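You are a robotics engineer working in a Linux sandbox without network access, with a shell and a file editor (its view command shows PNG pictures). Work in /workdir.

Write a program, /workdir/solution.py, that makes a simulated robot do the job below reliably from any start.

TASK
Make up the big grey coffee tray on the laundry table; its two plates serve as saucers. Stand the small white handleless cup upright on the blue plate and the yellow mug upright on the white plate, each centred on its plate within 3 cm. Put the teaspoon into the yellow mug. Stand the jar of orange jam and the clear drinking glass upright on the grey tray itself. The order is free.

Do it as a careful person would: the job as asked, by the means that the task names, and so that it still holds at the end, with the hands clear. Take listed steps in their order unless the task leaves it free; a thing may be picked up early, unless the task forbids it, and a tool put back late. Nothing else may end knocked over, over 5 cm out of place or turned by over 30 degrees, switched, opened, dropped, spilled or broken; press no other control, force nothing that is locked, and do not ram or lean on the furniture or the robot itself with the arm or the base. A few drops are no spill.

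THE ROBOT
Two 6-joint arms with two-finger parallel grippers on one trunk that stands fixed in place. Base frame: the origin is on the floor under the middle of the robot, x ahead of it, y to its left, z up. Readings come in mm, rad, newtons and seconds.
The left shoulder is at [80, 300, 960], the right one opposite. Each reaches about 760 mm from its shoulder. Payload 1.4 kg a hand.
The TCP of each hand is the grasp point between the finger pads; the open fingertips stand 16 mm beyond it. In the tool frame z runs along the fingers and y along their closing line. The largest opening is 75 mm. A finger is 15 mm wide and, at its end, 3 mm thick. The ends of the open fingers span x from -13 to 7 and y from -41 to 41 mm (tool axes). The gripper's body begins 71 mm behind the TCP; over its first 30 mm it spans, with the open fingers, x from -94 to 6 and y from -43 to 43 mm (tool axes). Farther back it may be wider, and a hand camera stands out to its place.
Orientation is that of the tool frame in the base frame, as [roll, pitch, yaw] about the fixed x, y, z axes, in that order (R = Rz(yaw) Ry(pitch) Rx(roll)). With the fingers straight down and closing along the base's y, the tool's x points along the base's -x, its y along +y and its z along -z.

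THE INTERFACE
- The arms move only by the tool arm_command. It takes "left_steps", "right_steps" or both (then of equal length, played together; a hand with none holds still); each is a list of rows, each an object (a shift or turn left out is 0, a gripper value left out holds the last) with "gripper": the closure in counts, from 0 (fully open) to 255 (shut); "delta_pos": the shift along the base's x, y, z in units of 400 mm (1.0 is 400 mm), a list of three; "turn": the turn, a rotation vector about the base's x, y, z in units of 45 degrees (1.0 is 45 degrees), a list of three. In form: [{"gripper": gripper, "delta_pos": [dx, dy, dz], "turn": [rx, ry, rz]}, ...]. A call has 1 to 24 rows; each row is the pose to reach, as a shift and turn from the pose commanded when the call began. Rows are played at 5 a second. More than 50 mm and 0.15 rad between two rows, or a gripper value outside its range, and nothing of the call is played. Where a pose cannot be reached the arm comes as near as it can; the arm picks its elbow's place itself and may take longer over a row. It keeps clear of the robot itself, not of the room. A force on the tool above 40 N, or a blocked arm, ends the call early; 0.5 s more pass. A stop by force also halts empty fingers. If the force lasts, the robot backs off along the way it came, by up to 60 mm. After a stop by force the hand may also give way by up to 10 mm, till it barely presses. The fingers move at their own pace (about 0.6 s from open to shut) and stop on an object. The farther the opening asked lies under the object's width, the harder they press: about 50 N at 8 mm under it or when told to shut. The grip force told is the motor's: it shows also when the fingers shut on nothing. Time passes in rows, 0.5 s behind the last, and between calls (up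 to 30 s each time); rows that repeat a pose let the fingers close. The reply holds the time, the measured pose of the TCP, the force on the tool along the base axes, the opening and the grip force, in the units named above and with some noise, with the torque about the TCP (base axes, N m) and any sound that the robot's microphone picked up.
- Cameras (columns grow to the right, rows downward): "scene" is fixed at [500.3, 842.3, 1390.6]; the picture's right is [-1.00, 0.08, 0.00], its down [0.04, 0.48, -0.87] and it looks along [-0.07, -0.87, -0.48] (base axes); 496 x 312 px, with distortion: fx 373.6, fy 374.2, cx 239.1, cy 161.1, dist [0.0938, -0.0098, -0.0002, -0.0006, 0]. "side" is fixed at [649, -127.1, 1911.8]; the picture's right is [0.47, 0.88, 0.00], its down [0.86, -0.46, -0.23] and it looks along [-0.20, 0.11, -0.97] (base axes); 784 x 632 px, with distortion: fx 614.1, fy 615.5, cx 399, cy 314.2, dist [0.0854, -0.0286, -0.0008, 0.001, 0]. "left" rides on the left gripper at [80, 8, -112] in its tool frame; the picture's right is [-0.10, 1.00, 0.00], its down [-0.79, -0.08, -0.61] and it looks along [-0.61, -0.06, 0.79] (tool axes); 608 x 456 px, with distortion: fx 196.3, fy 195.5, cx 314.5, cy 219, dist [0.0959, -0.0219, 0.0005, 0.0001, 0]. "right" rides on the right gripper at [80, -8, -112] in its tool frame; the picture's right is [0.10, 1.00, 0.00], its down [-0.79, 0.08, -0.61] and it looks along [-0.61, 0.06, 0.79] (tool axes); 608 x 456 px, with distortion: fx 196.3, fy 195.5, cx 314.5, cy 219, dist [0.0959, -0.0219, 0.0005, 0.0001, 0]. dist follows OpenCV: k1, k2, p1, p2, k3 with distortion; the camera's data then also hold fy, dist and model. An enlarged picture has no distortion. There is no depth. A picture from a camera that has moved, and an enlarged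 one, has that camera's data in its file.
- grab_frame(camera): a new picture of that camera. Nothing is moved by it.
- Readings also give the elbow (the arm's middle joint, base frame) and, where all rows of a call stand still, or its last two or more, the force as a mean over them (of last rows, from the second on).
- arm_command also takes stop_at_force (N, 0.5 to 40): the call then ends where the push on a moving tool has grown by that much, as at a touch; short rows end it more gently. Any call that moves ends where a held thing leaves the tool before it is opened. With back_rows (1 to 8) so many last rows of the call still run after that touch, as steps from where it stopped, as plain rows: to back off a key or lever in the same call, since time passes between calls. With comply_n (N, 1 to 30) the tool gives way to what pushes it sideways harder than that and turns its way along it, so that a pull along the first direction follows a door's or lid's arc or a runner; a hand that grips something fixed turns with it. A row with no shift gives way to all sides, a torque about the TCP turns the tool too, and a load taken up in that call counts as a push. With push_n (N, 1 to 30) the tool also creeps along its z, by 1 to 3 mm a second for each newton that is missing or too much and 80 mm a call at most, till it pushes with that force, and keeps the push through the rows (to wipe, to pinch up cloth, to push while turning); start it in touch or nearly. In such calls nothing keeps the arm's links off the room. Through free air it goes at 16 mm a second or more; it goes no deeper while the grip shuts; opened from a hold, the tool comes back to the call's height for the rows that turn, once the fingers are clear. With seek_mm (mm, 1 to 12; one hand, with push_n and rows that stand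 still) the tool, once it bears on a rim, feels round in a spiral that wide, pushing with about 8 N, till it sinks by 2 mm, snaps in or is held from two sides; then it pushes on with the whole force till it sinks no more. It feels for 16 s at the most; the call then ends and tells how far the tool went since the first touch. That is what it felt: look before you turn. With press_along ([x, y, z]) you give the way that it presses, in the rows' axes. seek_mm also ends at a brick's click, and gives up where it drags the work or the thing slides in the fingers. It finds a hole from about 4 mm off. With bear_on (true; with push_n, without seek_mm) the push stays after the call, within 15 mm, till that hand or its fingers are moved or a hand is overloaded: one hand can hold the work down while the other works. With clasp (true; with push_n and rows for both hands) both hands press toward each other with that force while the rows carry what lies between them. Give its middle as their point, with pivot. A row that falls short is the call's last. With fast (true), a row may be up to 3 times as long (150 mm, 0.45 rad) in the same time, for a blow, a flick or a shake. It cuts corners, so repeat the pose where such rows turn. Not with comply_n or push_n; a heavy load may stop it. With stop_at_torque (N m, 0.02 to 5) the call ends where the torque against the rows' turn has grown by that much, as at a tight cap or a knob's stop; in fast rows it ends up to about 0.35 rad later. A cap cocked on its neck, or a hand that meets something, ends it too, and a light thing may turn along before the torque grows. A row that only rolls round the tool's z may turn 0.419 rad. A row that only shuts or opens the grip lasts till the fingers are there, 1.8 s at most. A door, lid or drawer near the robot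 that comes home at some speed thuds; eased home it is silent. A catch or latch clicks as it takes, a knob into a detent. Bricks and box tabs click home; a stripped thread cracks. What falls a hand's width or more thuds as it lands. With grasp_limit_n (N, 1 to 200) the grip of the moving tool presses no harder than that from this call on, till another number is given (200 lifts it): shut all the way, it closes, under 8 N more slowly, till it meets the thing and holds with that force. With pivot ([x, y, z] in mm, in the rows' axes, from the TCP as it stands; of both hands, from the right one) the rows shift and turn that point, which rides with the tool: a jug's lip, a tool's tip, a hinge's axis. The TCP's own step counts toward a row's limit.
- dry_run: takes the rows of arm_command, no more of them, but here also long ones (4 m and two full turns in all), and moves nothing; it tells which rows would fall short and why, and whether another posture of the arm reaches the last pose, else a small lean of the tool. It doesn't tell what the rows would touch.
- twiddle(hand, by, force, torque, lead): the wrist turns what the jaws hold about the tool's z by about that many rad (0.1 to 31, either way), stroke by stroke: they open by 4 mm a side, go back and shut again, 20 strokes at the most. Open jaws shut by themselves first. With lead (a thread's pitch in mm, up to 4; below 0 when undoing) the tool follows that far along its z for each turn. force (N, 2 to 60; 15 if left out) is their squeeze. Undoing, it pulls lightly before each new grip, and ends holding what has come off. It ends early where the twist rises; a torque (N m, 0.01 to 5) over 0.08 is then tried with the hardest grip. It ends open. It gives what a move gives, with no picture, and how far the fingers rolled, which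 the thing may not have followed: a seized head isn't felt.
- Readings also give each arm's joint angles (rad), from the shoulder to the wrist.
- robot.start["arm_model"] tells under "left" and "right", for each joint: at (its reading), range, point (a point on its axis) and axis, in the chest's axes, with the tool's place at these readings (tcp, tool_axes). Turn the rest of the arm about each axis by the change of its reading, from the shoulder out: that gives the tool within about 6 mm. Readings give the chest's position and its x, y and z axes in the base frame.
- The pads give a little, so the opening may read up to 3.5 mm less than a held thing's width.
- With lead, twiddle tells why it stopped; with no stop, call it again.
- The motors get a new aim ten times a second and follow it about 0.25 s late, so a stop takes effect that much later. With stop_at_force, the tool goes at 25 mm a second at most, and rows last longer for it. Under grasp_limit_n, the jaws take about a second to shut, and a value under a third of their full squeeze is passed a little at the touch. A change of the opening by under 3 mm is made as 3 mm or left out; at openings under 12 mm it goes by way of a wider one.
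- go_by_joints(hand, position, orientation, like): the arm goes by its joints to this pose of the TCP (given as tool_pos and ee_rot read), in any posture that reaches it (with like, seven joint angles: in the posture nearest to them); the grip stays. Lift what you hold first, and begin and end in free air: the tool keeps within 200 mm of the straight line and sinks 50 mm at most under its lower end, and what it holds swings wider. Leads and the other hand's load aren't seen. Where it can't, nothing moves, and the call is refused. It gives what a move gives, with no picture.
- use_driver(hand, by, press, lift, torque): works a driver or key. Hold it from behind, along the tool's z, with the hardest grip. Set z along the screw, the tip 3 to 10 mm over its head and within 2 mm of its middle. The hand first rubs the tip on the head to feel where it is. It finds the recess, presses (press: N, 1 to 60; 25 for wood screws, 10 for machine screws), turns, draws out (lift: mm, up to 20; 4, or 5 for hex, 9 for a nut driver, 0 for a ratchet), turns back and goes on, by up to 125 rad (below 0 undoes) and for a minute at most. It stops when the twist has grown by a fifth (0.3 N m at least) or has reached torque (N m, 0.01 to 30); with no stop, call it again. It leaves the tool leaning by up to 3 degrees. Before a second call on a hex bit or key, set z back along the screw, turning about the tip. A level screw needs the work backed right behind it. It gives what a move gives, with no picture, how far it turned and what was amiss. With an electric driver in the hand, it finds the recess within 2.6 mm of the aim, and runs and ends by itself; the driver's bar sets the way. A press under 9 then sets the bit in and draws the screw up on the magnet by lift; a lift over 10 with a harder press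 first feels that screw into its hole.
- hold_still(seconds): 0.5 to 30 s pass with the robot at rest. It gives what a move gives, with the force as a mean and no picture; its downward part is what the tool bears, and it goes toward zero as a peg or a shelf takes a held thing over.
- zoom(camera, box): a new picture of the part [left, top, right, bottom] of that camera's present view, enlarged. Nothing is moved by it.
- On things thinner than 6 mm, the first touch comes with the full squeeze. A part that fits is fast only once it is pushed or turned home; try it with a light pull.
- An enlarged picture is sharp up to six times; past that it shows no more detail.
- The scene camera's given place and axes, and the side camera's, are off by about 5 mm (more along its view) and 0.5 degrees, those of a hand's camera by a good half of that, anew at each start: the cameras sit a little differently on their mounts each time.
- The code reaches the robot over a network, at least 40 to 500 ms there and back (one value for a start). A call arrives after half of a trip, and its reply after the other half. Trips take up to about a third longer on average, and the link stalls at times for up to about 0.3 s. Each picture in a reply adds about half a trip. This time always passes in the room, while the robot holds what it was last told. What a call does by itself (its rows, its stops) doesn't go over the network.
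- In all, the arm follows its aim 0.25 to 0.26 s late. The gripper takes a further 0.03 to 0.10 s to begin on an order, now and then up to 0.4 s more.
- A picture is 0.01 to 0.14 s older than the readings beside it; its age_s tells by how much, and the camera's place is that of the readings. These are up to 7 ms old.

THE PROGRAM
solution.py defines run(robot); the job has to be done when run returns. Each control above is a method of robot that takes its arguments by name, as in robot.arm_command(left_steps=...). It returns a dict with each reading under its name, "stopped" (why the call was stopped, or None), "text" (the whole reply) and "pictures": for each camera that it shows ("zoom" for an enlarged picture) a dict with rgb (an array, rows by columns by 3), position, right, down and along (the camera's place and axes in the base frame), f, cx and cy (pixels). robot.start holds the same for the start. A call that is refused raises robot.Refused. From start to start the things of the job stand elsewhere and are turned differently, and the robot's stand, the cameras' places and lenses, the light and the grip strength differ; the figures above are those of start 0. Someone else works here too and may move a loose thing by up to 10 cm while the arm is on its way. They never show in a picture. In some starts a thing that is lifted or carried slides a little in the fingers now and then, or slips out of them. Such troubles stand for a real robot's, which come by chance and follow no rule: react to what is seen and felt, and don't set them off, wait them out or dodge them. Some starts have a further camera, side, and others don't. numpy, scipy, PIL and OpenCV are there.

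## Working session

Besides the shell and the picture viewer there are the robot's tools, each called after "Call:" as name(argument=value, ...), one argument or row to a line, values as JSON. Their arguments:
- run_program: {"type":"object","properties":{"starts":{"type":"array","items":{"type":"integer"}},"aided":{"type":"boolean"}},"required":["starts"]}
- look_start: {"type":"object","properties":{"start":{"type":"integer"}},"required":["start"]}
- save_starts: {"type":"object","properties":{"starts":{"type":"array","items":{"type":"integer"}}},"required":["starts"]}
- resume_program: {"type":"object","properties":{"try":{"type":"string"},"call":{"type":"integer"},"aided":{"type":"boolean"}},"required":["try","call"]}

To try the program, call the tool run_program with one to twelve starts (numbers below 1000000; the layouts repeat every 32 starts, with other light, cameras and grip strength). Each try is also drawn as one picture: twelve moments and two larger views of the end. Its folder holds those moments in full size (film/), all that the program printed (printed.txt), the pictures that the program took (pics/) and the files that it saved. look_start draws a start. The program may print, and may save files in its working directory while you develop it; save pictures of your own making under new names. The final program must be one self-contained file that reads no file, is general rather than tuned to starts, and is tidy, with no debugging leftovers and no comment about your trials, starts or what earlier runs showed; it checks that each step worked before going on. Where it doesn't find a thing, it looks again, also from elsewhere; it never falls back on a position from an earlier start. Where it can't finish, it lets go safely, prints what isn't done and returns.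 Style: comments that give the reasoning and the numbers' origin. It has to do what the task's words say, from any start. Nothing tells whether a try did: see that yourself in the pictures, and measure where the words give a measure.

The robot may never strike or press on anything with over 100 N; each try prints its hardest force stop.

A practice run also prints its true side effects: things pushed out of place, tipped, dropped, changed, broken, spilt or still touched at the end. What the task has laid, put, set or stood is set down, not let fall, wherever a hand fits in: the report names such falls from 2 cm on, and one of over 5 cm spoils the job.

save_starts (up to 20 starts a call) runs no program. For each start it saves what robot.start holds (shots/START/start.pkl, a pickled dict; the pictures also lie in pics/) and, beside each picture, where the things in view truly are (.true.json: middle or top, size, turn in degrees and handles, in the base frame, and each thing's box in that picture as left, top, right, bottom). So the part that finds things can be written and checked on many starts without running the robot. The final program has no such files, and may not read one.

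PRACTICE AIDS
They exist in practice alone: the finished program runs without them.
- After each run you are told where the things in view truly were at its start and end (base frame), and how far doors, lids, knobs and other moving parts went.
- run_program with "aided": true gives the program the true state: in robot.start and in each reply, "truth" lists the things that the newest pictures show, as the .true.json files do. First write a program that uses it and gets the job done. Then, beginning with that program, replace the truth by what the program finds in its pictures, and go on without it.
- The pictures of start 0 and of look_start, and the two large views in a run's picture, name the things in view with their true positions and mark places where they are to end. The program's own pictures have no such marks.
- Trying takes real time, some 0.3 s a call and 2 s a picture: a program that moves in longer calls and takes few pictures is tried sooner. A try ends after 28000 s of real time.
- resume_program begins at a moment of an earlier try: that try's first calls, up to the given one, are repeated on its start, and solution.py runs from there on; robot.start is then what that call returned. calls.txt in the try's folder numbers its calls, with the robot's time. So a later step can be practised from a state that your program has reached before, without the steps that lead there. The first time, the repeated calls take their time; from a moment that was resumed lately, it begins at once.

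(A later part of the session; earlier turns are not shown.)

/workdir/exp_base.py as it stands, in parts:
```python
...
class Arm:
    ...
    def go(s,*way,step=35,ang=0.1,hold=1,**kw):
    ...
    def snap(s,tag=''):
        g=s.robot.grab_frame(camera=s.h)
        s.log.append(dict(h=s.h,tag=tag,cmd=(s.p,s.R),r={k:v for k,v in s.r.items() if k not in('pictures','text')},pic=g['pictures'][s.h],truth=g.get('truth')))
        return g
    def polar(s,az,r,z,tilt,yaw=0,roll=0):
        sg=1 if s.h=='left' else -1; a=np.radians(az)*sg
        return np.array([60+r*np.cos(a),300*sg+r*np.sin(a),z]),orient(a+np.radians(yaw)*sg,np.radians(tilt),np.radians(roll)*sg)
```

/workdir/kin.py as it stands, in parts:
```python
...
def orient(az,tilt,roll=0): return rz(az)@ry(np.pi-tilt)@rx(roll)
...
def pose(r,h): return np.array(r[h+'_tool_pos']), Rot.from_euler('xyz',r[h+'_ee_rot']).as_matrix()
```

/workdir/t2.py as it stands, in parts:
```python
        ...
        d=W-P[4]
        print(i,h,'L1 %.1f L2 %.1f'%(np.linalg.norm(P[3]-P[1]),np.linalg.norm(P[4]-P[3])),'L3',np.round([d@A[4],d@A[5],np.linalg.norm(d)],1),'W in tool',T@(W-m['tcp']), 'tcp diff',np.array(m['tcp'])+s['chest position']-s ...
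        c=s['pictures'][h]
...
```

View /workdir/v/a.png

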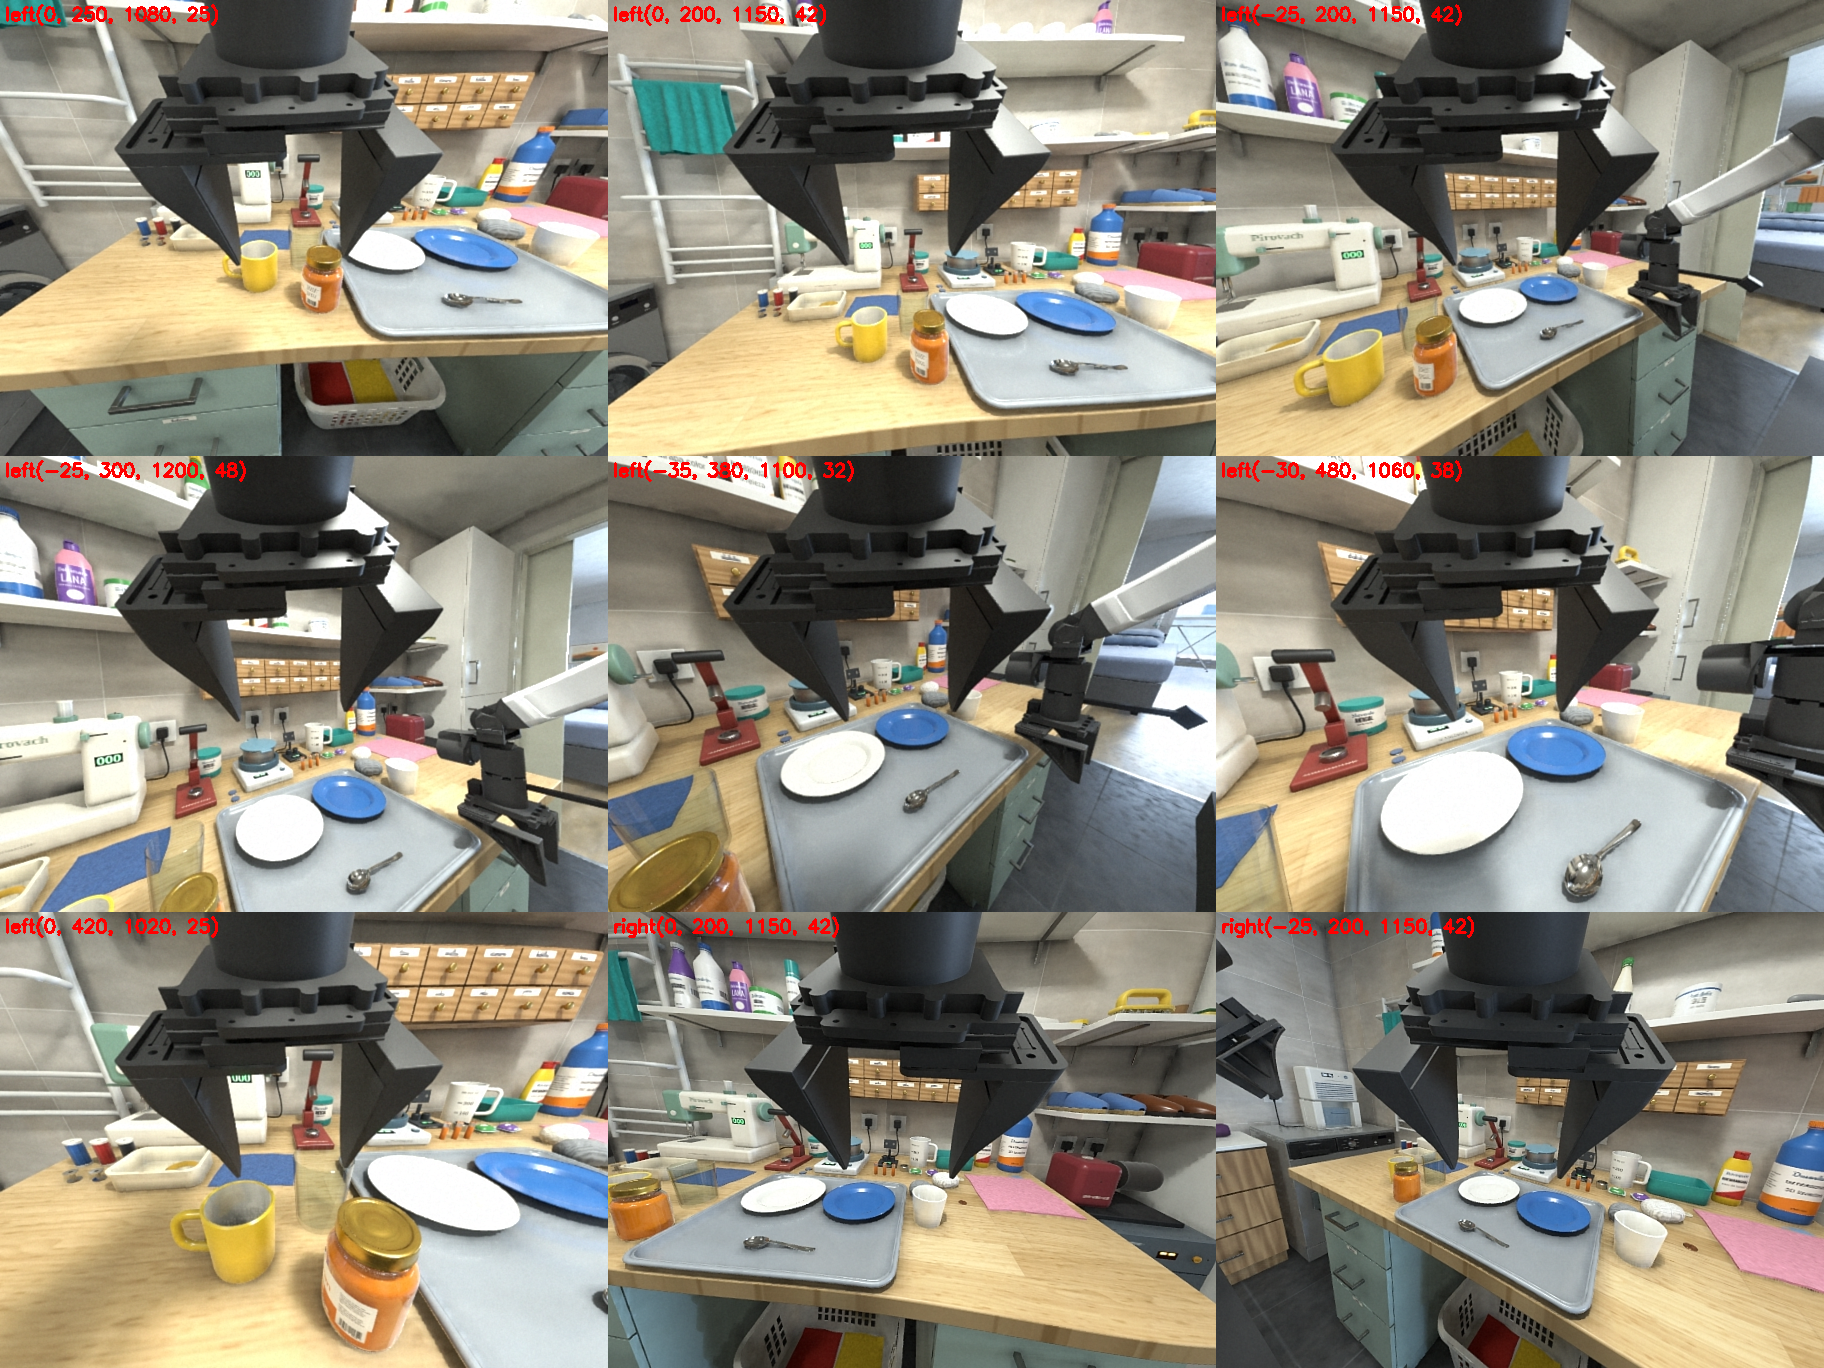

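```bash
cd /workdir; cat > ba.py <<'E'
import pickle,sys,cv2,numpy as np
from kin import *
from scipy.optimize import least_squares
from scipy.sparse import lil_matrix, coo_matrix, diags
from scipy.sparse.linalg import spsolve
np.set_printoptions(precision=1,suppress=True,linewidth=170)
def camR(p):
    return Rot.from_matrix(np.array([p['right'],p['down'],p['along']]).T).as_matrix()
def norm(p,uv):
    K=np.array([[p['f'],0,p['cx']],[0,p.get('fy',p['f']),p['cy']],[0,0,1]])
    return cv2.undistortPointsIter(uv.reshape(-1,1,2).astype('f8'),K,np.array(p.get('dist',np.zeros(5))),None,None,(3,50,1e-9)).reshape(-1,2)
def ba(pics,sig):
    sift=cv2.SIFT_create(3000,contrastThreshold=0.02,enable_precise_upscale=True); F=[]
    for p in pics:
        g=cv2.cvtColor(p['rgb'],cv2.COLOR_RGB2GRAY); m=np.full(g.shape,255,np.uint8)
        if g.shape==(456,608): cv2.fillPoly(m,[np.array([[255,180],[380,180],[500,290],[480,380],[400,456],[240,456],[140,380],[130,290]])],0)
        k,d=sift.detectAndCompute(g,m); d=np.sqrt(d/d.sum(1,keepdims=True)); F.append((norm(p,np.array([a.pt for a in k])),d))
    Rs=[camR(p) for p in pics]; Cs=[np.array(p['position']) for p in pics]
    par={}
    def find(a):
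        while par.setdefault(a,a)!=a: a=par[a]
        return a
    for i in range(len(pics)):
        for j in range(i):
            S=F[i][1]@F[j][1].T; b=S.argmax(1); s=np.sort(S,1)[:,-2:]; d=np.sqrt(np.maximum(2-2*s,0))
            ok=np.where((d[:,1]<0.75*d[:,0])&(S.argmax(0)[b]==np.arange(len(b))))[0]
            if len(ok)<20: continue
            E,inl=cv2.findEssentialMat(F[i][0][ok],F[j][0][b[ok]],np.eye(3),cv2.RANSAC,0.999,0.004)
            if inl is None or inl.sum()<18: continue
            for a in ok[inl.ravel()>0]: par[find((i,a))]=find((j,b[a]))
    T={}
    for a in list(par): T.setdefault(find(a),[]).append(a)
    T=[t for t in T.values() if len(t)>=4 and len({a[0] for a in t})==len(t)]
    X=[];obs=[]
    for t in T:
        A=np.zeros((3,3));b=np.zeros(3)
        for i,k in t:
            d=Rs[i]@np.r_[F[i][0][k],1]; d/=np.linalg.norm(d); M=np.eye(3)-np.outer(d,d); A+=M; b+=M@Cs[i]
        x=np.linalg.solve(A+1e-9*np.eye(3),b)
        if all((x-Cs[i])@Rs[i][:,2]>100 for i,k in t):
            for i,k in t: obs.append((i,len(X),*F[i][0][k]))
            X.append(x)
    X=np.array(X); obs=np.array(obs); ci=obs[:,0].astype(int); xi=obs[:,1].astype(int); n=len(pics)
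    R=np.array(Rs); C=np.array(Cs); f=np.array([p['f'] for p in pics])[ci]; X0=X.copy()
    for it in range(45):
        c=max(0.7,15*0.85**it)
        d=X[xi]-C[ci]; P=np.einsum('nij,ni->nj',R[ci],d); P[:,2]=np.maximum(P[:,2],30); r=(P[:,:2]/P[:,2:]-obs[:,2:])*f[:,None]
        e=np.linalg.norm(r,axis=1); w=1/np.sqrt(1+(e/c)**2)/0.4
        Jp=np.zeros((len(ci),2,3)); Jp[:,0,0]=Jp[:,1,1]=1/P[:,2]; Jp[:,:,2]=-P[:,:2]/P[:,2:]**2; Jp*=(f*w)[:,None,None]
        JX=np.einsum('nab,ncb->nac',Jp,R[ci]); Jr=np.cross(JX,d[:,None,:])
        rows=np.repeat(np.arange(2*len(ci)),9); cols=np.repeat(np.c_[ci[:,None]*6+np.arange(6),6*n+xi[:,None]*3+np.arange(3)],2,0).ravel()
        Jm=coo_matrix((np.concatenate([-JX,Jr,JX],2).ravel(),(rows,cols)),shape=(2*len(ci),6*n+3*len(X))).tocsr()
        pw=np.r_[np.repeat(1/np.array(sig)**2,3),np.full(3*len(X),1e-7)]
        pr=np.r_[np.c_[C-Cs,Rot.from_matrix(R@np.transpose(Rs,(0,2,1))).as_rotvec()].ravel(),np.zeros(3*len(X))]
        H=Jm.T@Jm; H=H+diags(pw+1e-6*H.diagonal()); dx=-spsolve(H.tocsc(),Jm.T@(r*w[:,None]).ravel()+pw*pr)
        dc=dx[:6*n].reshape(-1,6); C+=dc[:,:3]; R=Rot.from_rotvec(dc[:,3:]).as_matrix()@R; X+=dx[6*n:].reshape(-1,3)
    print('pts',len(X),'median err',np.median(e),[int((e[ci==i]<1).sum()) for i in range(n)])
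    good=np.array([np.median(e[xi==k])<0.7 for k in range(len(X))])
    return C,R,X[good]
if __name__=='__main__':
  for run in sys.argv[1:]:
    L=pickle.load(open(f'runs/{run}/log.pkl','rb'))
    C,R,X=ba([e['pic'] for e in L],[(10,0.06)]*len(L))
    pickle.dump((C,R,X),open(f'runs/{run}.ba','wb'))
    if run==sys.argv[1]:
      for e,c,r in zip(L,C,R):
        p=e['pic']; Rt=pose(e['r'],e['h'])[1]; rv=np.degrees(Rot.from_matrix(r@camR(p).T).as_rotvec())
        print(e['h'][0],e['tag'].ljust(32),c-p['position'],rv,Rt.T@rv)
E
time python3 ba.py 004_start0 004_start16 004_start17
```

```text
pts 401 median err 0.2713120523404382 [7, 39, 144, 141, 35, 43, 50, 47, 48, 49, 82, 41, 33, 12, 58, 20, 71, 144, 139, 12, 20, 60, 64, 23, 16, 24, 24, 23, 11, 47, 11, 6, 2, 14, 3, 34, 70, 64]
l start                            [ 3.2  0.8 -2.8] [-2.3 -2.7  1.3] [ 2.3 -2.7 -1.3]
l                                  [ 1.5  0.8 -3.3] [-2.2 -2.7  1.3] [ 2.3 -2.7 -1.3]
l (0, 250, 1080, 25)               [ 1.5 -0.2 -1.9] [-2.4 -2.6  0.2] [ 2.1 -2.5 -1.1]
l (0, 200, 1150, 42)               [ 0.8 -1.4 -0.7] [-2.1 -2.5 -0.9] [ 2.2 -2.5 -0.8]
l (-25, 200, 1150, 42)             [-1.3 -2.4 -0.3] [-2.2 -1.1 -0.8] [ 1.7 -1.9 -0.5]
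l (-25, 300, 1200, 48)             [-5.7 -4.3 -0.8] [-2.  -1.2 -1. ] [ 1.6 -1.9 -0.3]
l (-35, 380, 1100, 32)             [-4.5 -3.  -1. ] [-1.8 -0.6 -0.1] [ 1.  -1.5 -0.5]
l (-30, 480, 1060, 38)             [-4.9 -2.8  3.6] [-1.8 -0.6 -0.7] [ 1.5 -1.4 -0.2]
l (-25, 540, 1030, 45)             [-0.4 -1.8  2.9] [-1.9 -1.  -1. ] [ 1.6 -1.7 -0.2]
l (-25, 540, 1030, 60)             [-0.8 -0.1  2.5] [-1.7 -1.2 -1.7] [ 2.  -1.9 -0. ]
l (-25, 450, 1030, 35, 25)         [-2.6  2.7  4.4] [-2.2 -1.  -0.3] [ 1.9 -1.  -1. ]
l (-25, 450, 1030, 35, -25)        [-2.7 -2.6  2.7] [-1.9 -0.9 -0.5] [ 0.8 -2.   0.1]
l (-45, 420, 1020, 25)             [-5.8 -5.1  1.3] [-1.4  0.2  0.2] [ 0.9 -0.9 -0.7]
l (-45, 420, 1020, 30, 0, 25)      [-8.5  0.2  7.8] [-1.2 -0.2 -0.1] [ 0.6 -1.   0.1]
l (0, 420, 1020, 25)               [ 2.6 -0.1  1.6] [-2.5 -2.4 -0.1] [ 2.3 -2.4 -0.9]
l (15, 420, 1030, 40)              [3.9 2.4 7.5] [-2.2 -2.6 -1. ] [ 2.7 -1.9 -1. ]
l (0, 330, 1020, 10)               [ 0.9  0.6 -1.2] [-2.3 -2.6  0.8] [ 2.1 -2.6 -1.2]
l (0, 250, 1080, 25)               [ 1.5 -1.  -1.9] [-2.3 -2.6 -0.2] [ 2.2 -2.6 -0.9]
l (0, 200, 1150, 42)               [ 0.9 -1.2 -0.5] [-2.1 -2.5 -0.8] [ 2.1 -2.5 -0.9]
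r start                            [7.3 4.2 2.7] [1.5 2.7 0.6] [-1.6  2.7 -0.5]
r                                  [ 4.4  3.1 -1. ] [1.5 2.7 0.6] [-1.5  2.6 -0.6]
r (0, 250, 1080, 25)               [ 0.8  4.  -3.9] [1.1 3.3 0.6] [-1.3  3.3 -0.2]
r (0, 200, 1150, 42)               [-0.7  5.3 -9.4] [0.8 3.2 0.5] [-1.   3.2  0.2]
r (-25, 200, 1150, 42)             [ 1.6  1.2 -9.1] [-1.3  2.7  0. ] [ 0.   3.  -0.1]
r (-25, 300, 1200, 48)             [-12.9  13.6   0.3] [-1.7  2.2 -0.4] [ 0.7  2.7 -0.2]
r (-35, 380, 1100, 32)             [ 0.9 21.3 -6. ] [-2.2  1.6 -0.3] [ 0.9  2.5 -0.2]
r (-30, 480, 1060, 38)             [17.4 23.5 -7.2] [-2.   2.2  0.2] [ 0.3  2.9 -0.5]
r (-25, 540, 1030, 45)             [ 27.8  21.9 -10.6] [-1.5  2.7  0.3] [-0.1  3.1 -0.3]
r (-25, 540, 1030, 60)             [19.1 19.4 25.2] [-1.9  6.6  0.6] [-1.1  6.8  0.6]
r (-25, 450, 1030, 35, 25)         [ 2.1 -9.2  5.5] [-1.6  3.5  0.5] [ 1.   3.5 -1.3]
r (-25, 450, 1030, 35, -25)        [  3.4 -39.5 -16.2] [19.5  3.5 -0.3] [-12.3 -12.5   9.1]
r (-45, 420, 1020, 25)             [-15.9 -67.3  21.6] [-2.   3.7 -2.1] [-0.2  4.   2.5]
r (-45, 420, 1020, 30, 0, 25)      [-2.9  0.1  5.7] [-2.2  0.2 -0. ] [1.3 1.8 0.1]
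r (0, 420, 1020, 25)               [-0.2  3.   0. ] [1.2 3.4 0.7] [-1.4  3.4 -0.1]
r (15, 420, 1030, 40)              [-34.    2.3  -6.4] [-0.4  2.9  7.6] [-3.9  2.7 -6.6]
r (0, 330, 1020, 10)               [2.2 2.6 2.1] [1.3 3.4 0.3] [-1.4  3.4 -0.1]
r (0, 250, 1080, 25)               [ 0.9  4.1 -3.4] [1.1 3.3 0.6] [-1.3  3.3 -0.1]
r (0, 200, 1150, 42)               [ -0.9   5.  -10. ] [0.8 3.1 0.5] [-1.   3.1  0.1]
pts 411 median err 0.2852260931966421 [2, 34, 149, 154, 43, 46, 33, 35, 42, 44, 102, 16, 13, 4, 44, 2, 37, 156, 148, 2, 10, 67, 85, 53, 65, 36, 44, 39, 28, 77, 13, 4, 0, 32, 0, 35, 64, 82]
pts 471 median err 0.2742424082750866 [9, 43, 128, 138, 31, 23, 31, 38, 30, 22, 63, 33, 27, 13, 73, 22, 66, 138, 137, 1, 4, 91, 107, 52, 49, 58, 62, 61, 42, 73, 33, 20, 11, 36, 11, 45, 97, 102]
real	0m30.875s
user	0m51.565s
sys	0m1.310s
```

```bash
cd /workdir; cat >> exp_base.py <<'E'
def proj(c,P):
    d=np.atleast_2d(P)-c['position']; z=d@c['along']; x=d@c['right']/z; y=d@c['down']/z
    k=c.get('dist',np.zeros(5)); r2=x*x+y*y; s=1+k[0]*r2+k[1]*r2*r2
    return np.c_[c['cx']+c['f']*x*s,c['cy']+c['f']*y*s]
def zoom_on(robot,cam,pic,P,rad,log,tag,r=None):
    uv=proj(pic,np.array(P)+rad*np.r_[np.eye(3),-np.eye(3)]); H,W=pic['rgb'].shape[:2]
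    lo=np.maximum(uv.min(0),0); hi=np.minimum(uv.max(0),[W-1,H-1])
    if (hi-lo).min()<10: return
    z=robot.zoom(camera=cam,box=[int(lo[0]),int(lo[1]),int(hi[0]),int(hi[1])])
    log.append(dict(h=cam,tag='z '+tag,pic=z['pictures']['zoom'],r=r,truth=z.get('truth')))
def things(r):
    T={}
    for t in r['truth']:
        if 'centre' in t: T.setdefault(t['name'],[]).append(np.array(t['centre']))
    P=sorted(T['plate'],key=lambda p:p[1])
    return dict(cup=T['small cup'][0],mug=T['mug'][0],jar=T['apricot jam jar'][0],glass=T['drinking glass'][0],spoon=T['teaspoon'][0],blue=P[0],white=P[1])
E
cat kin.py exp_base.py > solution.py; cat >> solution.py <<'E'
def run(robot):
    A=[Arm(robot,h) for h in('left','right')]; T=things(robot.start); L,Rr=A
    for a in A:
        a.go((a.p+[0,0,110],a.R),a.polar(0,200,1150,42)); g=a.snap('survey')
        zoom_on(robot,a.h,g['pictures'][a.h],(T['blue']+T['spoon'])/2,250,a.log,'tray',a.log[-1]['r'])
    log=[]
    for cam in('scene','side'):
        pic=robot.grab_frame(camera=cam)['pictures'][cam]; log.append(dict(h=cam,tag='full',pic=pic,truth=robot.start['truth']))
        for n in T: zoom_on(robot,cam,pic,T[n],120 if n in('blue','white') else 85,log,n)
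    def view(a,n,az,back,z,tilt):
        p=T[n]-back*np.array([np.cos(np.radians(az)),np.sin(np.radians(az)),0]); p[2]=z
        R=orient(np.radians(az),np.radians(tilt))
        hi=p.copy(); hi[2]=1030; Rh=orient(np.radians(az),np.radians(max(tilt,35)))
        a.go((hi,Rh),(p,R)); g=a.snap(n)
        zoom_on(robot,a.h,g['pictures'][a.h],T[n],130 if n in('blue','white') else 90,a.log,n,a.log[-1]['r'])
        a.go((hi,Rh))
    view(L,'jar',-10,110,950,20); view(L,'mug',20,100,1000,30); view(L,'glass',-15,40,1030,38); view(L,'glass',-45,70,1020,38);view(L,'white',-25,150,1020,35)
    L.go(L.polar(0,200,1150,42))
    view(Rr,'cup',0,120,930,25); view(Rr,'cup',0,30,1000,35); view(Rr,'spoon',10,50,915,25); view(Rr,'blue',15,160,930,25); view(Rr,'spoon',20,0,905,38)
    pickle.dump(A[0].log+A[1].log+log,open('log.pkl','wb'))
E
```

```text
(no output)
```

Call:
run_program(
  starts=[0],
  aided=true,
)

```text
start 0: the program ran to its end; ended at 53 s after 63 calls; force stops 0; side effects: none; picture: runs/005_start0/film.png
truly, at the start (base frame, mm): small cup middle [591.0, -356.0, 899.0], turned 20.0 degrees; plate middle [630.0, -166.0, 875.0], turned 90.0 degrees; mug middle [532.0, 370.0, 901.0], turned 90.0 degrees; plate middle [630.0, 46.0, 875.0], turned 90.0 degrees; teaspoon middle [450.0, -60.0, 871.0], turned 90.0 degrees; apricot jam jar middle [471.0, 233.0, 911.0], turned 151.0 degrees; drip tray top [570.0, -60.0, 864.0], turned 90.0 degrees; drinking glass middle [584.0, 249.0, 913.0], turned -165.0 degrees; lid middle [471.0, 233.0, 959.0], turned 151.0 degrees; drip tray middle [570.0, -60.0, 869.0], turned 90.0 degrees; rolled sports sock pair middle [712.0, -347.0, 883.0]; coin middle [700.0, -470.0, 861.0], turned 90.0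 degrees; denim patch middle [733.0, 352.0, 861.0], its own corners [[673.0, 438.0, 862.0], [662.0, 280.0, 862.0], [789.0, 268.0, 863.0], [800.0, 426.0, 861.0]], 100% lying open
truly, at the end (base frame, mm): small cup middle [591.0, -356.0, 899.0], turned 20.0 degrees; plate middle [630.0, -166.0, 875.0], turned 90.0 degrees; mug middle [532.0, 370.0, 901.0], turned 90.0 degrees; plate middle [630.0, 46.0, 875.0], turned 90.0 degrees; teaspoon middle [450.0, -60.0, 871.0], turned 90.0 degrees; apricot jam jar middle [471.0, 233.0, 911.0], turned 151.0 degrees; drip tray top [570.0, -60.0, 864.0], turned 90.0 degrees; drinking glass middle [584.0, 249.0, 913.0], turned -165.0 degrees; drip tray middle [570.0, -60.0, 869.0], turned 90.0 degrees; lid middle [471.0, 233.0, 959.0], turned 151.0 degrees; button blank middle [770.0, 100.0, 862.0], turned 90.0 degrees; rolled sports sock pair middle [712.0, -347.0, 883.0]; ultrasonic start button middle [837.0, -60.0, 898.0], slid to -0.0 (shut 0.0, open 4.0); button blank middle [810.0, 110.0, 862.0], turned 90.0 degrees; rechargeable battery middle [860.0, -160.0, 885.0], turned 90.0 degrees; rechargeable battery middle [860.0, -195.0, 885.0], turned 90.0 degrees
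truly, parts that move: thread drawer slides from 0 (shut) to 368 (open) mm: 0 at the start, 0 to 0 on the way, 0 at the end; bobbin winder slider slides from 0 (shut) to 30 (open) mm: 0 at the start, 0 to 0 on the way, 0 at the end; button press lever turns from -55 (shut) to 0 (open) degrees: -55 at the start, -55 to -55 on the way, -55 at the end; ultrasonic start button slides from 0 (shut) to 4 (open) mm: -0 at the start, -0 to -0 on the way, -0 at the end; peg drawer slides from 0 (shut) to 368 (open) mm: 0 at the start, 0 to 0 on the way, 0 at the end
```

```bash
cd /workdir; cat > mont.py <<'E'
import cv2,numpy as np
def mont(ims,name,cols=4,size=400,tags=None,hh=None):
    out=[]; hh=hh or size
    for i,im in enumerate(ims):
        k=min(size/im.shape[1],hh/im.shape[0]); im=cv2.resize(np.ascontiguousarray(im),None,fx=k,fy=k,interpolation=cv2.INTER_AREA if k<1 else cv2.INTER_CUBIC)[:hh,:size]
        c=np.zeros((hh,size,3),np.uint8); c[:im.shape[0],:im.shape[1]]=im
        if tags: cv2.putText(c,str(tags[i]),(4,16),0,.5,(255,0,0),2)
        out.append(c)
    while len(out)%cols: out.append(out[0]*0)
    cv2.imwrite(name,np.vstack([np.hstack(out[i:i+cols]) for i in range(0,len(out),cols)])[...,::-1])
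E
python3 -c "
import pickle;from mont import *
L=pickle.load(open('runs/005_start0/log.pkl','rb'))
Zs=[e for e in L if e['tag'].startswith('z ') and e['h'] in('left','right')]
mont([e['pic']['rgb'][::-1,::-1] for e in Zs],'v/a.png',4,480,[e['h']+e['tag'] for e in Zs],400)
Zs=[e for e in L if e['tag'].startswith('z ') and e['h'] not in('left','right') and e['tag'][2:] in ('glass','cup','spoon','white')]
mont([e['pic']['rgb'] for e in Zs],'v/b.png',4,400,[e['h']+e['tag'] for e in Zs],380)
"
```

```text
(no output)
```

View /workdir/v/a.png

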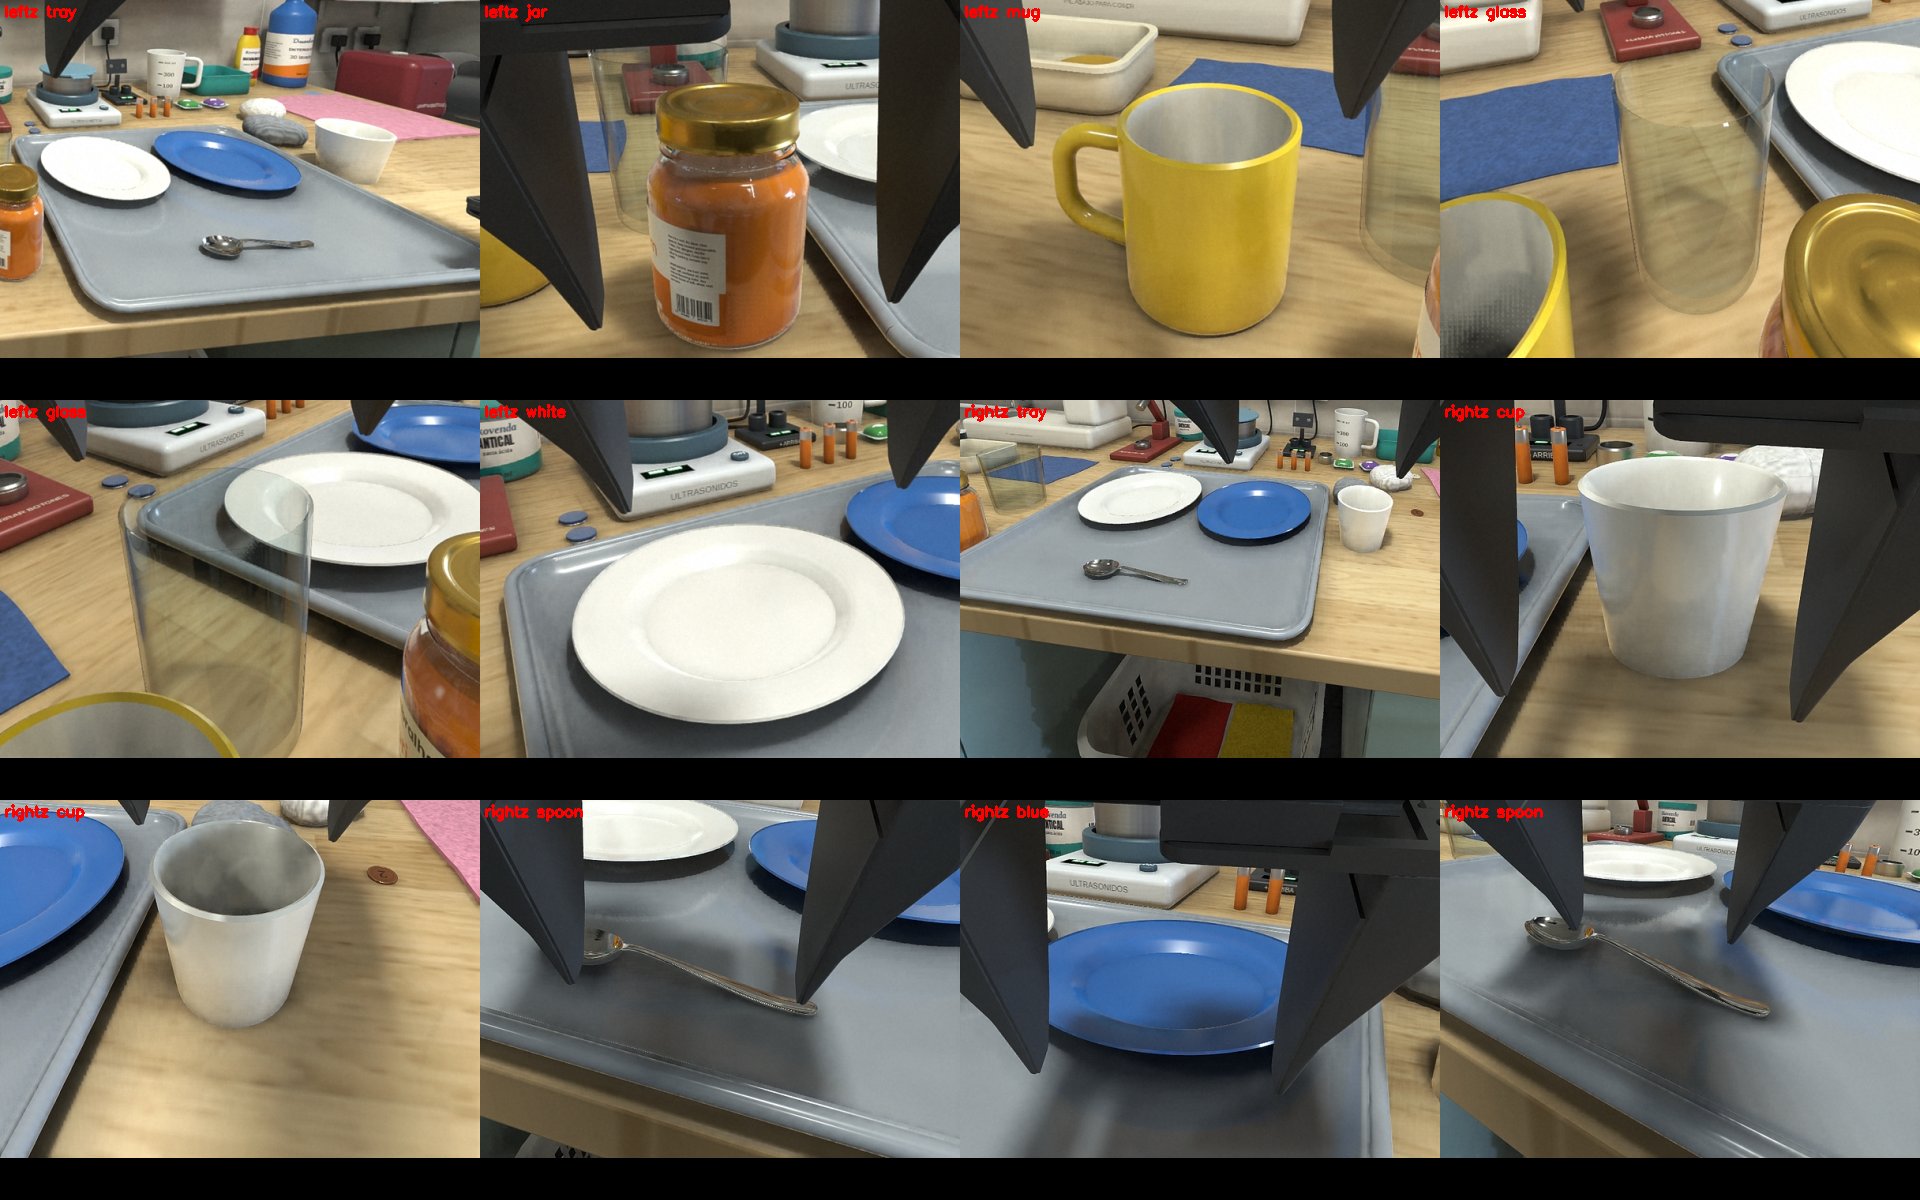

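View /workdir/v/b.png

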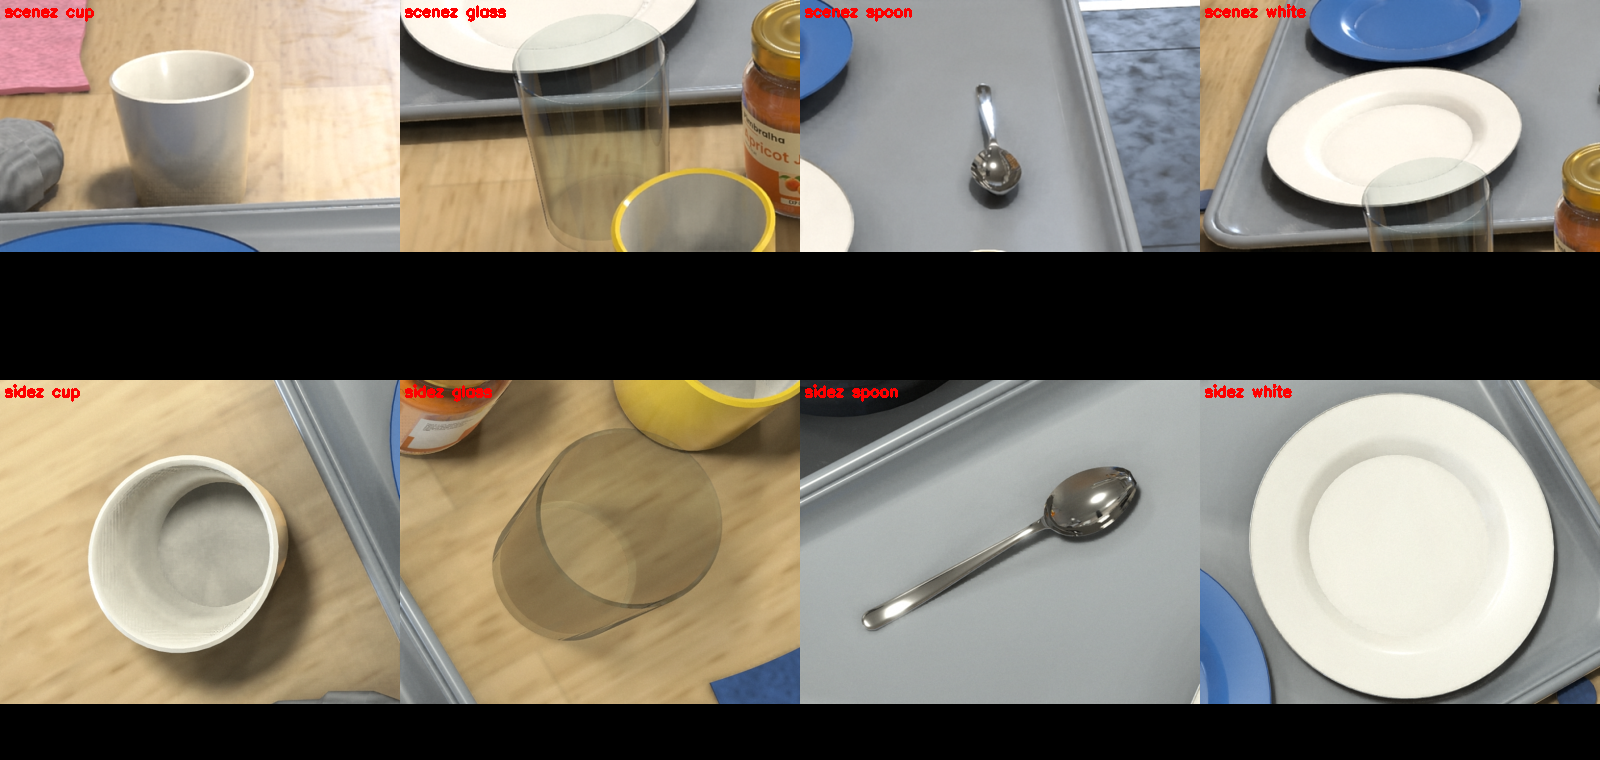

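```bash
cd /workdir; cat > vis0.py <<'E'
import numpy as np, cv2
from kin import *
class Body:
    def __init__(s,kind,p,R=None,sigma=(10,10,.01,1e-5,1e-5,1e-5)):
        s.kind=kind; s.p=np.array(p,float); s.R=np.eye(3) if R is None else R.copy(); s.anchor(sigma)
    def anchor(s,sigma): s.p0,s.R0,s.sigma=s.p.copy(),s.R.copy(),np.array(sigma,float)
def axes(p): return Rot.from_matrix(np.array([p['right'],p['down'],p['along']]).T).as_matrix()
HANDPOLY=np.array([[258,195],[275,195],[275,285],[360,285],[360,185],[380,185],[500,285],[480,380],[400,456],[240,456],[140,380],[130,290]])
class View:
    def __init__(s,pic,eye,hand=False):
        s.eye=eye; s.rgb=pic['rgb']; s.f=np.array([pic['f'],pic.get('fy',pic['f'])]); s.c=np.array([pic['cx'],pic['cy']]); s.k=np.array(pic.get('dist',np.zeros(5)))
        s.img=cv2.GaussianBlur(s.rgb.astype('f4'),(0,0),0.8); s.hand=hand
    def project(s,P):
        Q=(P-s.eye.p)@s.eye.R; z=np.maximum(Q[...,2:],1); x=Q[...,:2]/z; r2=np.minimum((x*x).sum(-1,keepdims=True),4)
        k=s.k; d=x*(1+k[0]*r2+k[1]*r2*r2)+2*x*(x@k[[3,2]])[...,None]+r2*k[[3,2]]
        return d*s.f+s.c
    def free(s,P):
        uv=s.project(P); H,W=s.rgb.shape[:2]; ok=(uv>3).all(-1)&(uv<[W-4,H-4]).all(-1)
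        if s.hand:
            Q=(P-s.eye.p)@s.eye.R; x=Q[:,:2]/np.maximum(Q[:,2:],1); r2=np.minimum((x*x).sum(-1,keepdims=True),4); q=x*(1+.0959*r2-.0219*r2*r2)*196+[314.5,219]
            ok&=np.array([cv2.pointPolygonTest(HANDPOLY,(float(a),float(b)),False)<0 for a,b in q])
        return ok
SH=dict(plate_r=100,plate_z=21,cup_r1=43.5,cup_r0=31,cup_h=79,glass_r1=39.5,glass_r0=33,glass_h=105,mug_r1=37,mug_r0=36,mug_h=82,mug_z0=1,
 lid_r=30.5,lid_top=106,lid_z0=92,jar_r=36,jar_r0=34,jar_z0=1,tray_x=182,tray_y=227,tray_r=35,tray_z=15,lid_rt=29.5)
def ring(r,z,a0,half,n):
    a=a0+half*(np.arange(n)*2+1-n)/n; c,s=np.cos(a),np.sin(a)
    return np.c_[r*c,r*s,0*a+z],np.c_[-s,c,0*a]
def wall(e,r0,z0,r1,z1,n):
    a0=np.arctan2(e[1],e[0]); k=(r1-r0)/(z1-z0); half=np.arccos(np.clip((r0+k*(e[2]-z0))/np.hypot(e[0],e[1]),-1,1)); out=[]
    if half>0.05:
        for sg in(1,-1):
            d=np.array([np.cos(a0+sg*half),np.sin(a0+sg*half),0]); A,B=d*r0+Z*z0,d*r1+Z*z1; t=(np.arange(n)[:,None]+.5)/n
            out.append((A+t*(B-A),np.tile((B-A)/np.linalg.norm(B-A)*-sg,(n,1))))
    return out,a0,half
def outline(b,eye):
    e=(eye-b.p)@b.R; k=b.kind; S=SH
    if k in('blue','white'): parts=[ring(S['plate_r'],S['plate_z'],0,np.pi,60)]
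    elif k=='tray':
        X,Y,r,z=S['tray_x'],S['tray_y'],S['tray_r'],S['tray_z']; parts=[]
        for i,(sx,sy) in enumerate([(1,1),(-1,1),(-1,-1),(1,-1)]):
            P,T=ring(r,z,np.pi/4+i*np.pi/2,np.pi/4,5); parts.append((P+[sx*(X-r),sy*(Y-r),0],T))
        t=np.linspace(-1,1,28)
        for sg in(1,-1):
            parts.append((np.c_[0*t+sg*X,t*(Y-r),0*t+z],np.tile([0,sg,0],(28,1)))); parts.append((np.c_[t*(X-r),0*t+sg*Y,0*t+z],np.tile([-sg,0,0],(28,1))))
    elif k=='jar':
        w,a0,half=wall(e,S['jar_r'],8,S['jar_r'],70,8); w2,_,h2=wall(e,S['lid_r'],93,S['lid_r'],104,2)
        parts=w+w2+[ring(S['jar_r0'],S['jar_z0'],a0,half,14),ring(S['lid_rt'],S['lid_top'],0,np.pi,28),ring(S['lid_r'],S['lid_z0'],a0,h2,12)]
    else:
        r0,r1,h=S[k+'_r0'],S[k+'_r1'],S[k+'_h']; z0=S.get(k+'_z0',0)
        w,a0,half=wall(e,r1 if k=='mug' else r0,z0+3,r1,h,10); parts=w+[ring(r0,z0,a0,half,14),ring(r1,h,0,np.pi,36)]
    return np.vstack([p[0] for p in parts])@b.R.T+b.p,np.vstack([p[1] for p in parts])@b.R.T
SOLID=dict(cup=(42,79),mug=(39,82),jar=(36,104))
def hidden(P,eye,others):
    h=np.zeros(len(P),bool)
    for o in others:
        if o.kind not in SOLID: continue
        r,H=SOLID[o.kind]; A=(P-o.p)@o.R; d=(eye-o.p)@o.R-A
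        dz=np.where(abs(d[:,2])<1e-6,1e-6,d[:,2]); t0,t1=np.sort([(0-A[:,2])/dz,(H-A[:,2])/dz],0); t0=np.maximum(t0,0); t1=np.minimum(t1,1)
        t=np.clip(-(A[:,:2]*d[:,:2]).sum(1)/(d[:,:2]**2).sum(1),t0,t1)
        h|=(t1>t0)&(np.linalg.norm(A[:,:2]+t[:,None]*d[:,:2],axis=1)<r+2)
    return h
def measure(v,b,bodies,reach):
    P,T=outline(b,v.eye.p); ok=v.free(P)&~hidden(P,v.eye.p,[o for o in bodies if o is not b]); P,T=P[ok],T[ok]
    if len(P)<4: return None
    uv=v.project(P); t=v.project(P+T)-uv; t/=np.linalg.norm(t,axis=1,keepdims=True); n=np.c_[-t[:,1],t[:,0]]
    g=np.stack([((v.project(P+.5*a)-uv)*n).sum(1)*2 for a in np.eye(3)],1); sc=np.linalg.norm(g,axis=1)
    sig=np.hypot(reach*sc,0.7); K=int(min(60,max(4,3*np.median(sig)))); o=np.arange(-K-1,K+2)
    L=0
    for a in(-2,0,2):
        m=(uv[:,None]+o[:,None]*n[:,None]+a*t[:,None]).astype('f4'); L=L+cv2.remap(v.img,m[...,0],m[...,1],cv2.INTER_LINEAR,borderMode=cv2.BORDER_REPLICATE)/3
    G=np.linalg.norm(L[:,2:]-L[:,:-2],axis=2); o=o[1:-1]
    pk=np.zeros_like(G); pk[:,1:-1]=(G[:,1:-1]>=G[:,2:])&(G[:,1:-1]>G[:,:-2])
    S=pk*G**2/(G**2+20**2)*np.exp(-.5*(o/sig[:,None])**2); j=np.clip(S.argmax(1),1,len(o)-2); i=np.arange(len(P))
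    a,c,d=G[i,j-1],G[i,j],G[i,j+1]; off=o[j]+np.clip(.5*(a-d)/np.minimum(a-2*c+d,-1e-3),-1,1)
    w=S.max(1)/(4*(sig**2+(0.5*sc)**2))
    return P,g,off,w,sc,S.max(1)
def fit(views,bodies,steps=(8,6,4,3,2,1.5,1,1),shape=()):
    U=bodies+list({id(v.eye):v.eye for v in views}.values()); ix={id(u):6*i for i,u in enumerate(U)}; N=6*len(U)
    for reach in steps:
        H=np.diag(np.r_[np.concatenate([u.sigma**-2 for u in U]),np.full(len(shape),.02)]); r=np.r_[np.concatenate([np.r_[u.p0-u.p,Rot.from_matrix(u.R0@u.R.T).as_rotvec()]/u.sigma**2 for u in U]),np.zeros(len(shape))]
        for v in views:
            for b in bodies:
                m=measure(v,b,bodies,reach)
                if m is None: continue
                P,g,off,w,sc,_=m; Jm=np.zeros((len(P),N+len(shape)))
                Jm[:,ix[id(b)]:][:,:6]=np.c_[g,np.cross(P-b.p,g)]; Jm[:,ix[id(v.eye)]:][:,:6]=-np.c_[g,np.cross(P-v.eye.p,g)]
                if shape:
                    P0=outline(b,v.eye.p)[0]; ok=v.free(P0)&~hidden(P0,v.eye.p,[o for o in bodies if o is not b])
                    for i,k in enumerate(shape):
                        SH[k]+=.01; P1=outline(b,v.eye.p)[0]; SH[k]-=.01
                        if len(P1)==len(P0): Jm[:,N+i]=((P1-P0)[ok]*g).sum(1)*100
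                H+=Jm.T@(Jm*w[:,None]); r+=Jm.T@(w*off)
        d=np.linalg.solve(H,r)
        for u in U:
            x=d[ix[id(u)]:][:6]; u.p=u.p+x[:3]; u.R=Rot.from_rotvec(x[3:]).as_matrix()@u.R
        for i,k in enumerate(shape): SH[k]+=d[N+i]
    return np.linalg.inv(H),ix
def draw(v,bodies):
    im=v.rgb.copy()
    for b in bodies:
        P,T=outline(b,v.eye.p); ok=v.free(P)&~hidden(P,v.eye.p,[o for o in bodies if o is not b])
        for u in v.project(P[ok]): cv2.circle(im,(int(u[0]*16),int(u[1]*16)),18,(255,0,255),-1,cv2.LINE_AA,4)
    return im
def truth_bodies(truth,sg=.3):
    B=[]; s=(sg,sg,.01,1e-5,1e-5,1e-5); pl=sorted([t['centre'] for t in truth if t['name']=='plate'],key=lambda p:p[1])
    B=[Body('blue',pl[0][:2]+[864],sigma=s),Body('white',pl[1][:2]+[864],sigma=s),Body('tray',[pl[0][0]-60,pl[0][1]+106,860],sigma=s)]
    for t in truth:
        k={'small cup':'cup','mug':'mug','apricot jam jar':'jar','drinking glass':'glass'}.get(t['name'])
        if k: B.append(Body(k,[t['centre'][0],t['centre'][1]-(19.5 if k=='mug' else 0),860],sigma=s))
    return B
def coarse(v,B):
    """grid search of the camera's turn"""
    P=[];T=[]
    for b in B:
        p,t=outline(b,v.eye.p); P.append(p);T.append(t)
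    P=np.vstack(P);T=np.vstack(T); gx=cv2.Sobel(v.img,-1,1,0)/8; gy=cv2.Sobel(v.img,-1,0,1)/8
    M=[]
    for a in np.arange(8)*np.pi/8:
        e=np.linalg.norm(gx*np.cos(a)+gy*np.sin(a),axis=2)-np.linalg.norm(-gx*np.sin(a)+gy*np.cos(a),axis=2); e=np.maximum(e,0); e=e/(e+10)
        e=cv2.GaussianBlur(cv2.dilate(e.astype('f4'),np.ones((3,3))),(0,0),1); M.append(e-cv2.blur(e,(21,21)))
    M=np.array(M); ok=v.free(P); P,T=P[ok],T[ok]; uv=v.project(P); t=v.project(P+T)-uv; o=np.round(np.arctan2(t[:,0],-t[:,1])/np.pi*8).astype(int)%8
    g=np.radians(np.arange(-6,6.1,.6)); rv=np.stack(np.meshgrid(g,g,g[::2]),-1).reshape(-1,3)@v.eye.R.T
    Rm=Rot.from_rotvec(rv).as_matrix(); Q=np.einsum('nj,mjk->mnk',P-v.eye.p,Rm)+v.eye.p; uv=v.project(Q).round().astype(int)
    H,W=M.shape[1:]; s=M[o,np.clip(uv[...,1],0,H-1),np.clip(uv[...,0],0,W-1)].mean(1); v.eye.R=Rm[s.argmax()]@v.eye.R
E
cat > t4.py <<'E'
from vis0 import *; from mont import mont; import pickle
np.set_printoptions(precision=1,suppress=True,linewidth=170)
L=pickle.load(open('runs/005_start0/log.pkl','rb'))
B=truth_bodies([e for e in L if e['tag']=='full'][1]['truth']); V=[]
for e in L:
    p=e['pic']; hand=e['h'] in('left','right')
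    if not e['tag'].startswith('z '):
        eye=Body('eye',p['position'],axes(p),[6]*3+[.06 if hand else .01]*3); v=View(p,eye,hand)
        if hand: coarse(v,B)
        fit([v],B)
    V.append(View(p,eye,hand))
fit(V,B,(3,2,1.5))
fit(V,B,(2,2,1.5,1.5,1,1,1,1,.7,.7,.7,.7),shape=[k for k in SH if k not in('cup_h','glass_h','mug_h','lid_top')])
print({k:round(float(v),1) for k,v in SH.items()}); print([(b.kind,(b.p-b.p0).round(1).tolist()) for b in B])
Zs=[(e,v) for e,v in zip(L,V) if e['tag'].startswith('z ') and v.hand]
mont([draw(v,B)[::-1,::-1] for e,v in Zs],'v/a.png',4,480,None,360)
pickle.dump((SH,[(v.eye.p,v.eye.R) for v in V]),open('cal005.pkl','wb'))
E
time python3 t4.py
```

```text
{'plate_r': 99.8, 'plate_z': 18.3, 'cup_r1': 44.0, 'cup_r0': 34.0, 'cup_h': 79.0, 'glass_r1': 40.0, 'glass_r0': 33.7, 'glass_h': 105.0, 'mug_r1': 37.4, 'mug_r0': 34.6, 'mug_h': 82.0, 'mug_z0': 0.9, 'lid_r': 29.5, 'lid_top': 106.0, 'lid_z0': 92.6, 'jar_r': 36.2, 'jar_r0': 35.2, 'jar_z0': 3.6, 'tray_x': 181.3, 'tray_y': 229.3, 'tray_r': 29.1, 'tray_z': 14.0, 'lid_rt': 29.2}
[('blue', [-0.1, -0.0, 0.0]), ('white', [-0.2, 0.1, -0.0]), ('tray', [0.3, -0.0, -0.0]), ('cup', [-0.1, 0.0, -0.0]), ('mug', [-0.1, 0.1, 0.0]), ('jar', [0.1, -0.0, -0.0]), ('glass', [-0.0, -0.0, 0.0])]
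real	0m14.849s
user	0m22.838s
sys	0m1.045s
```

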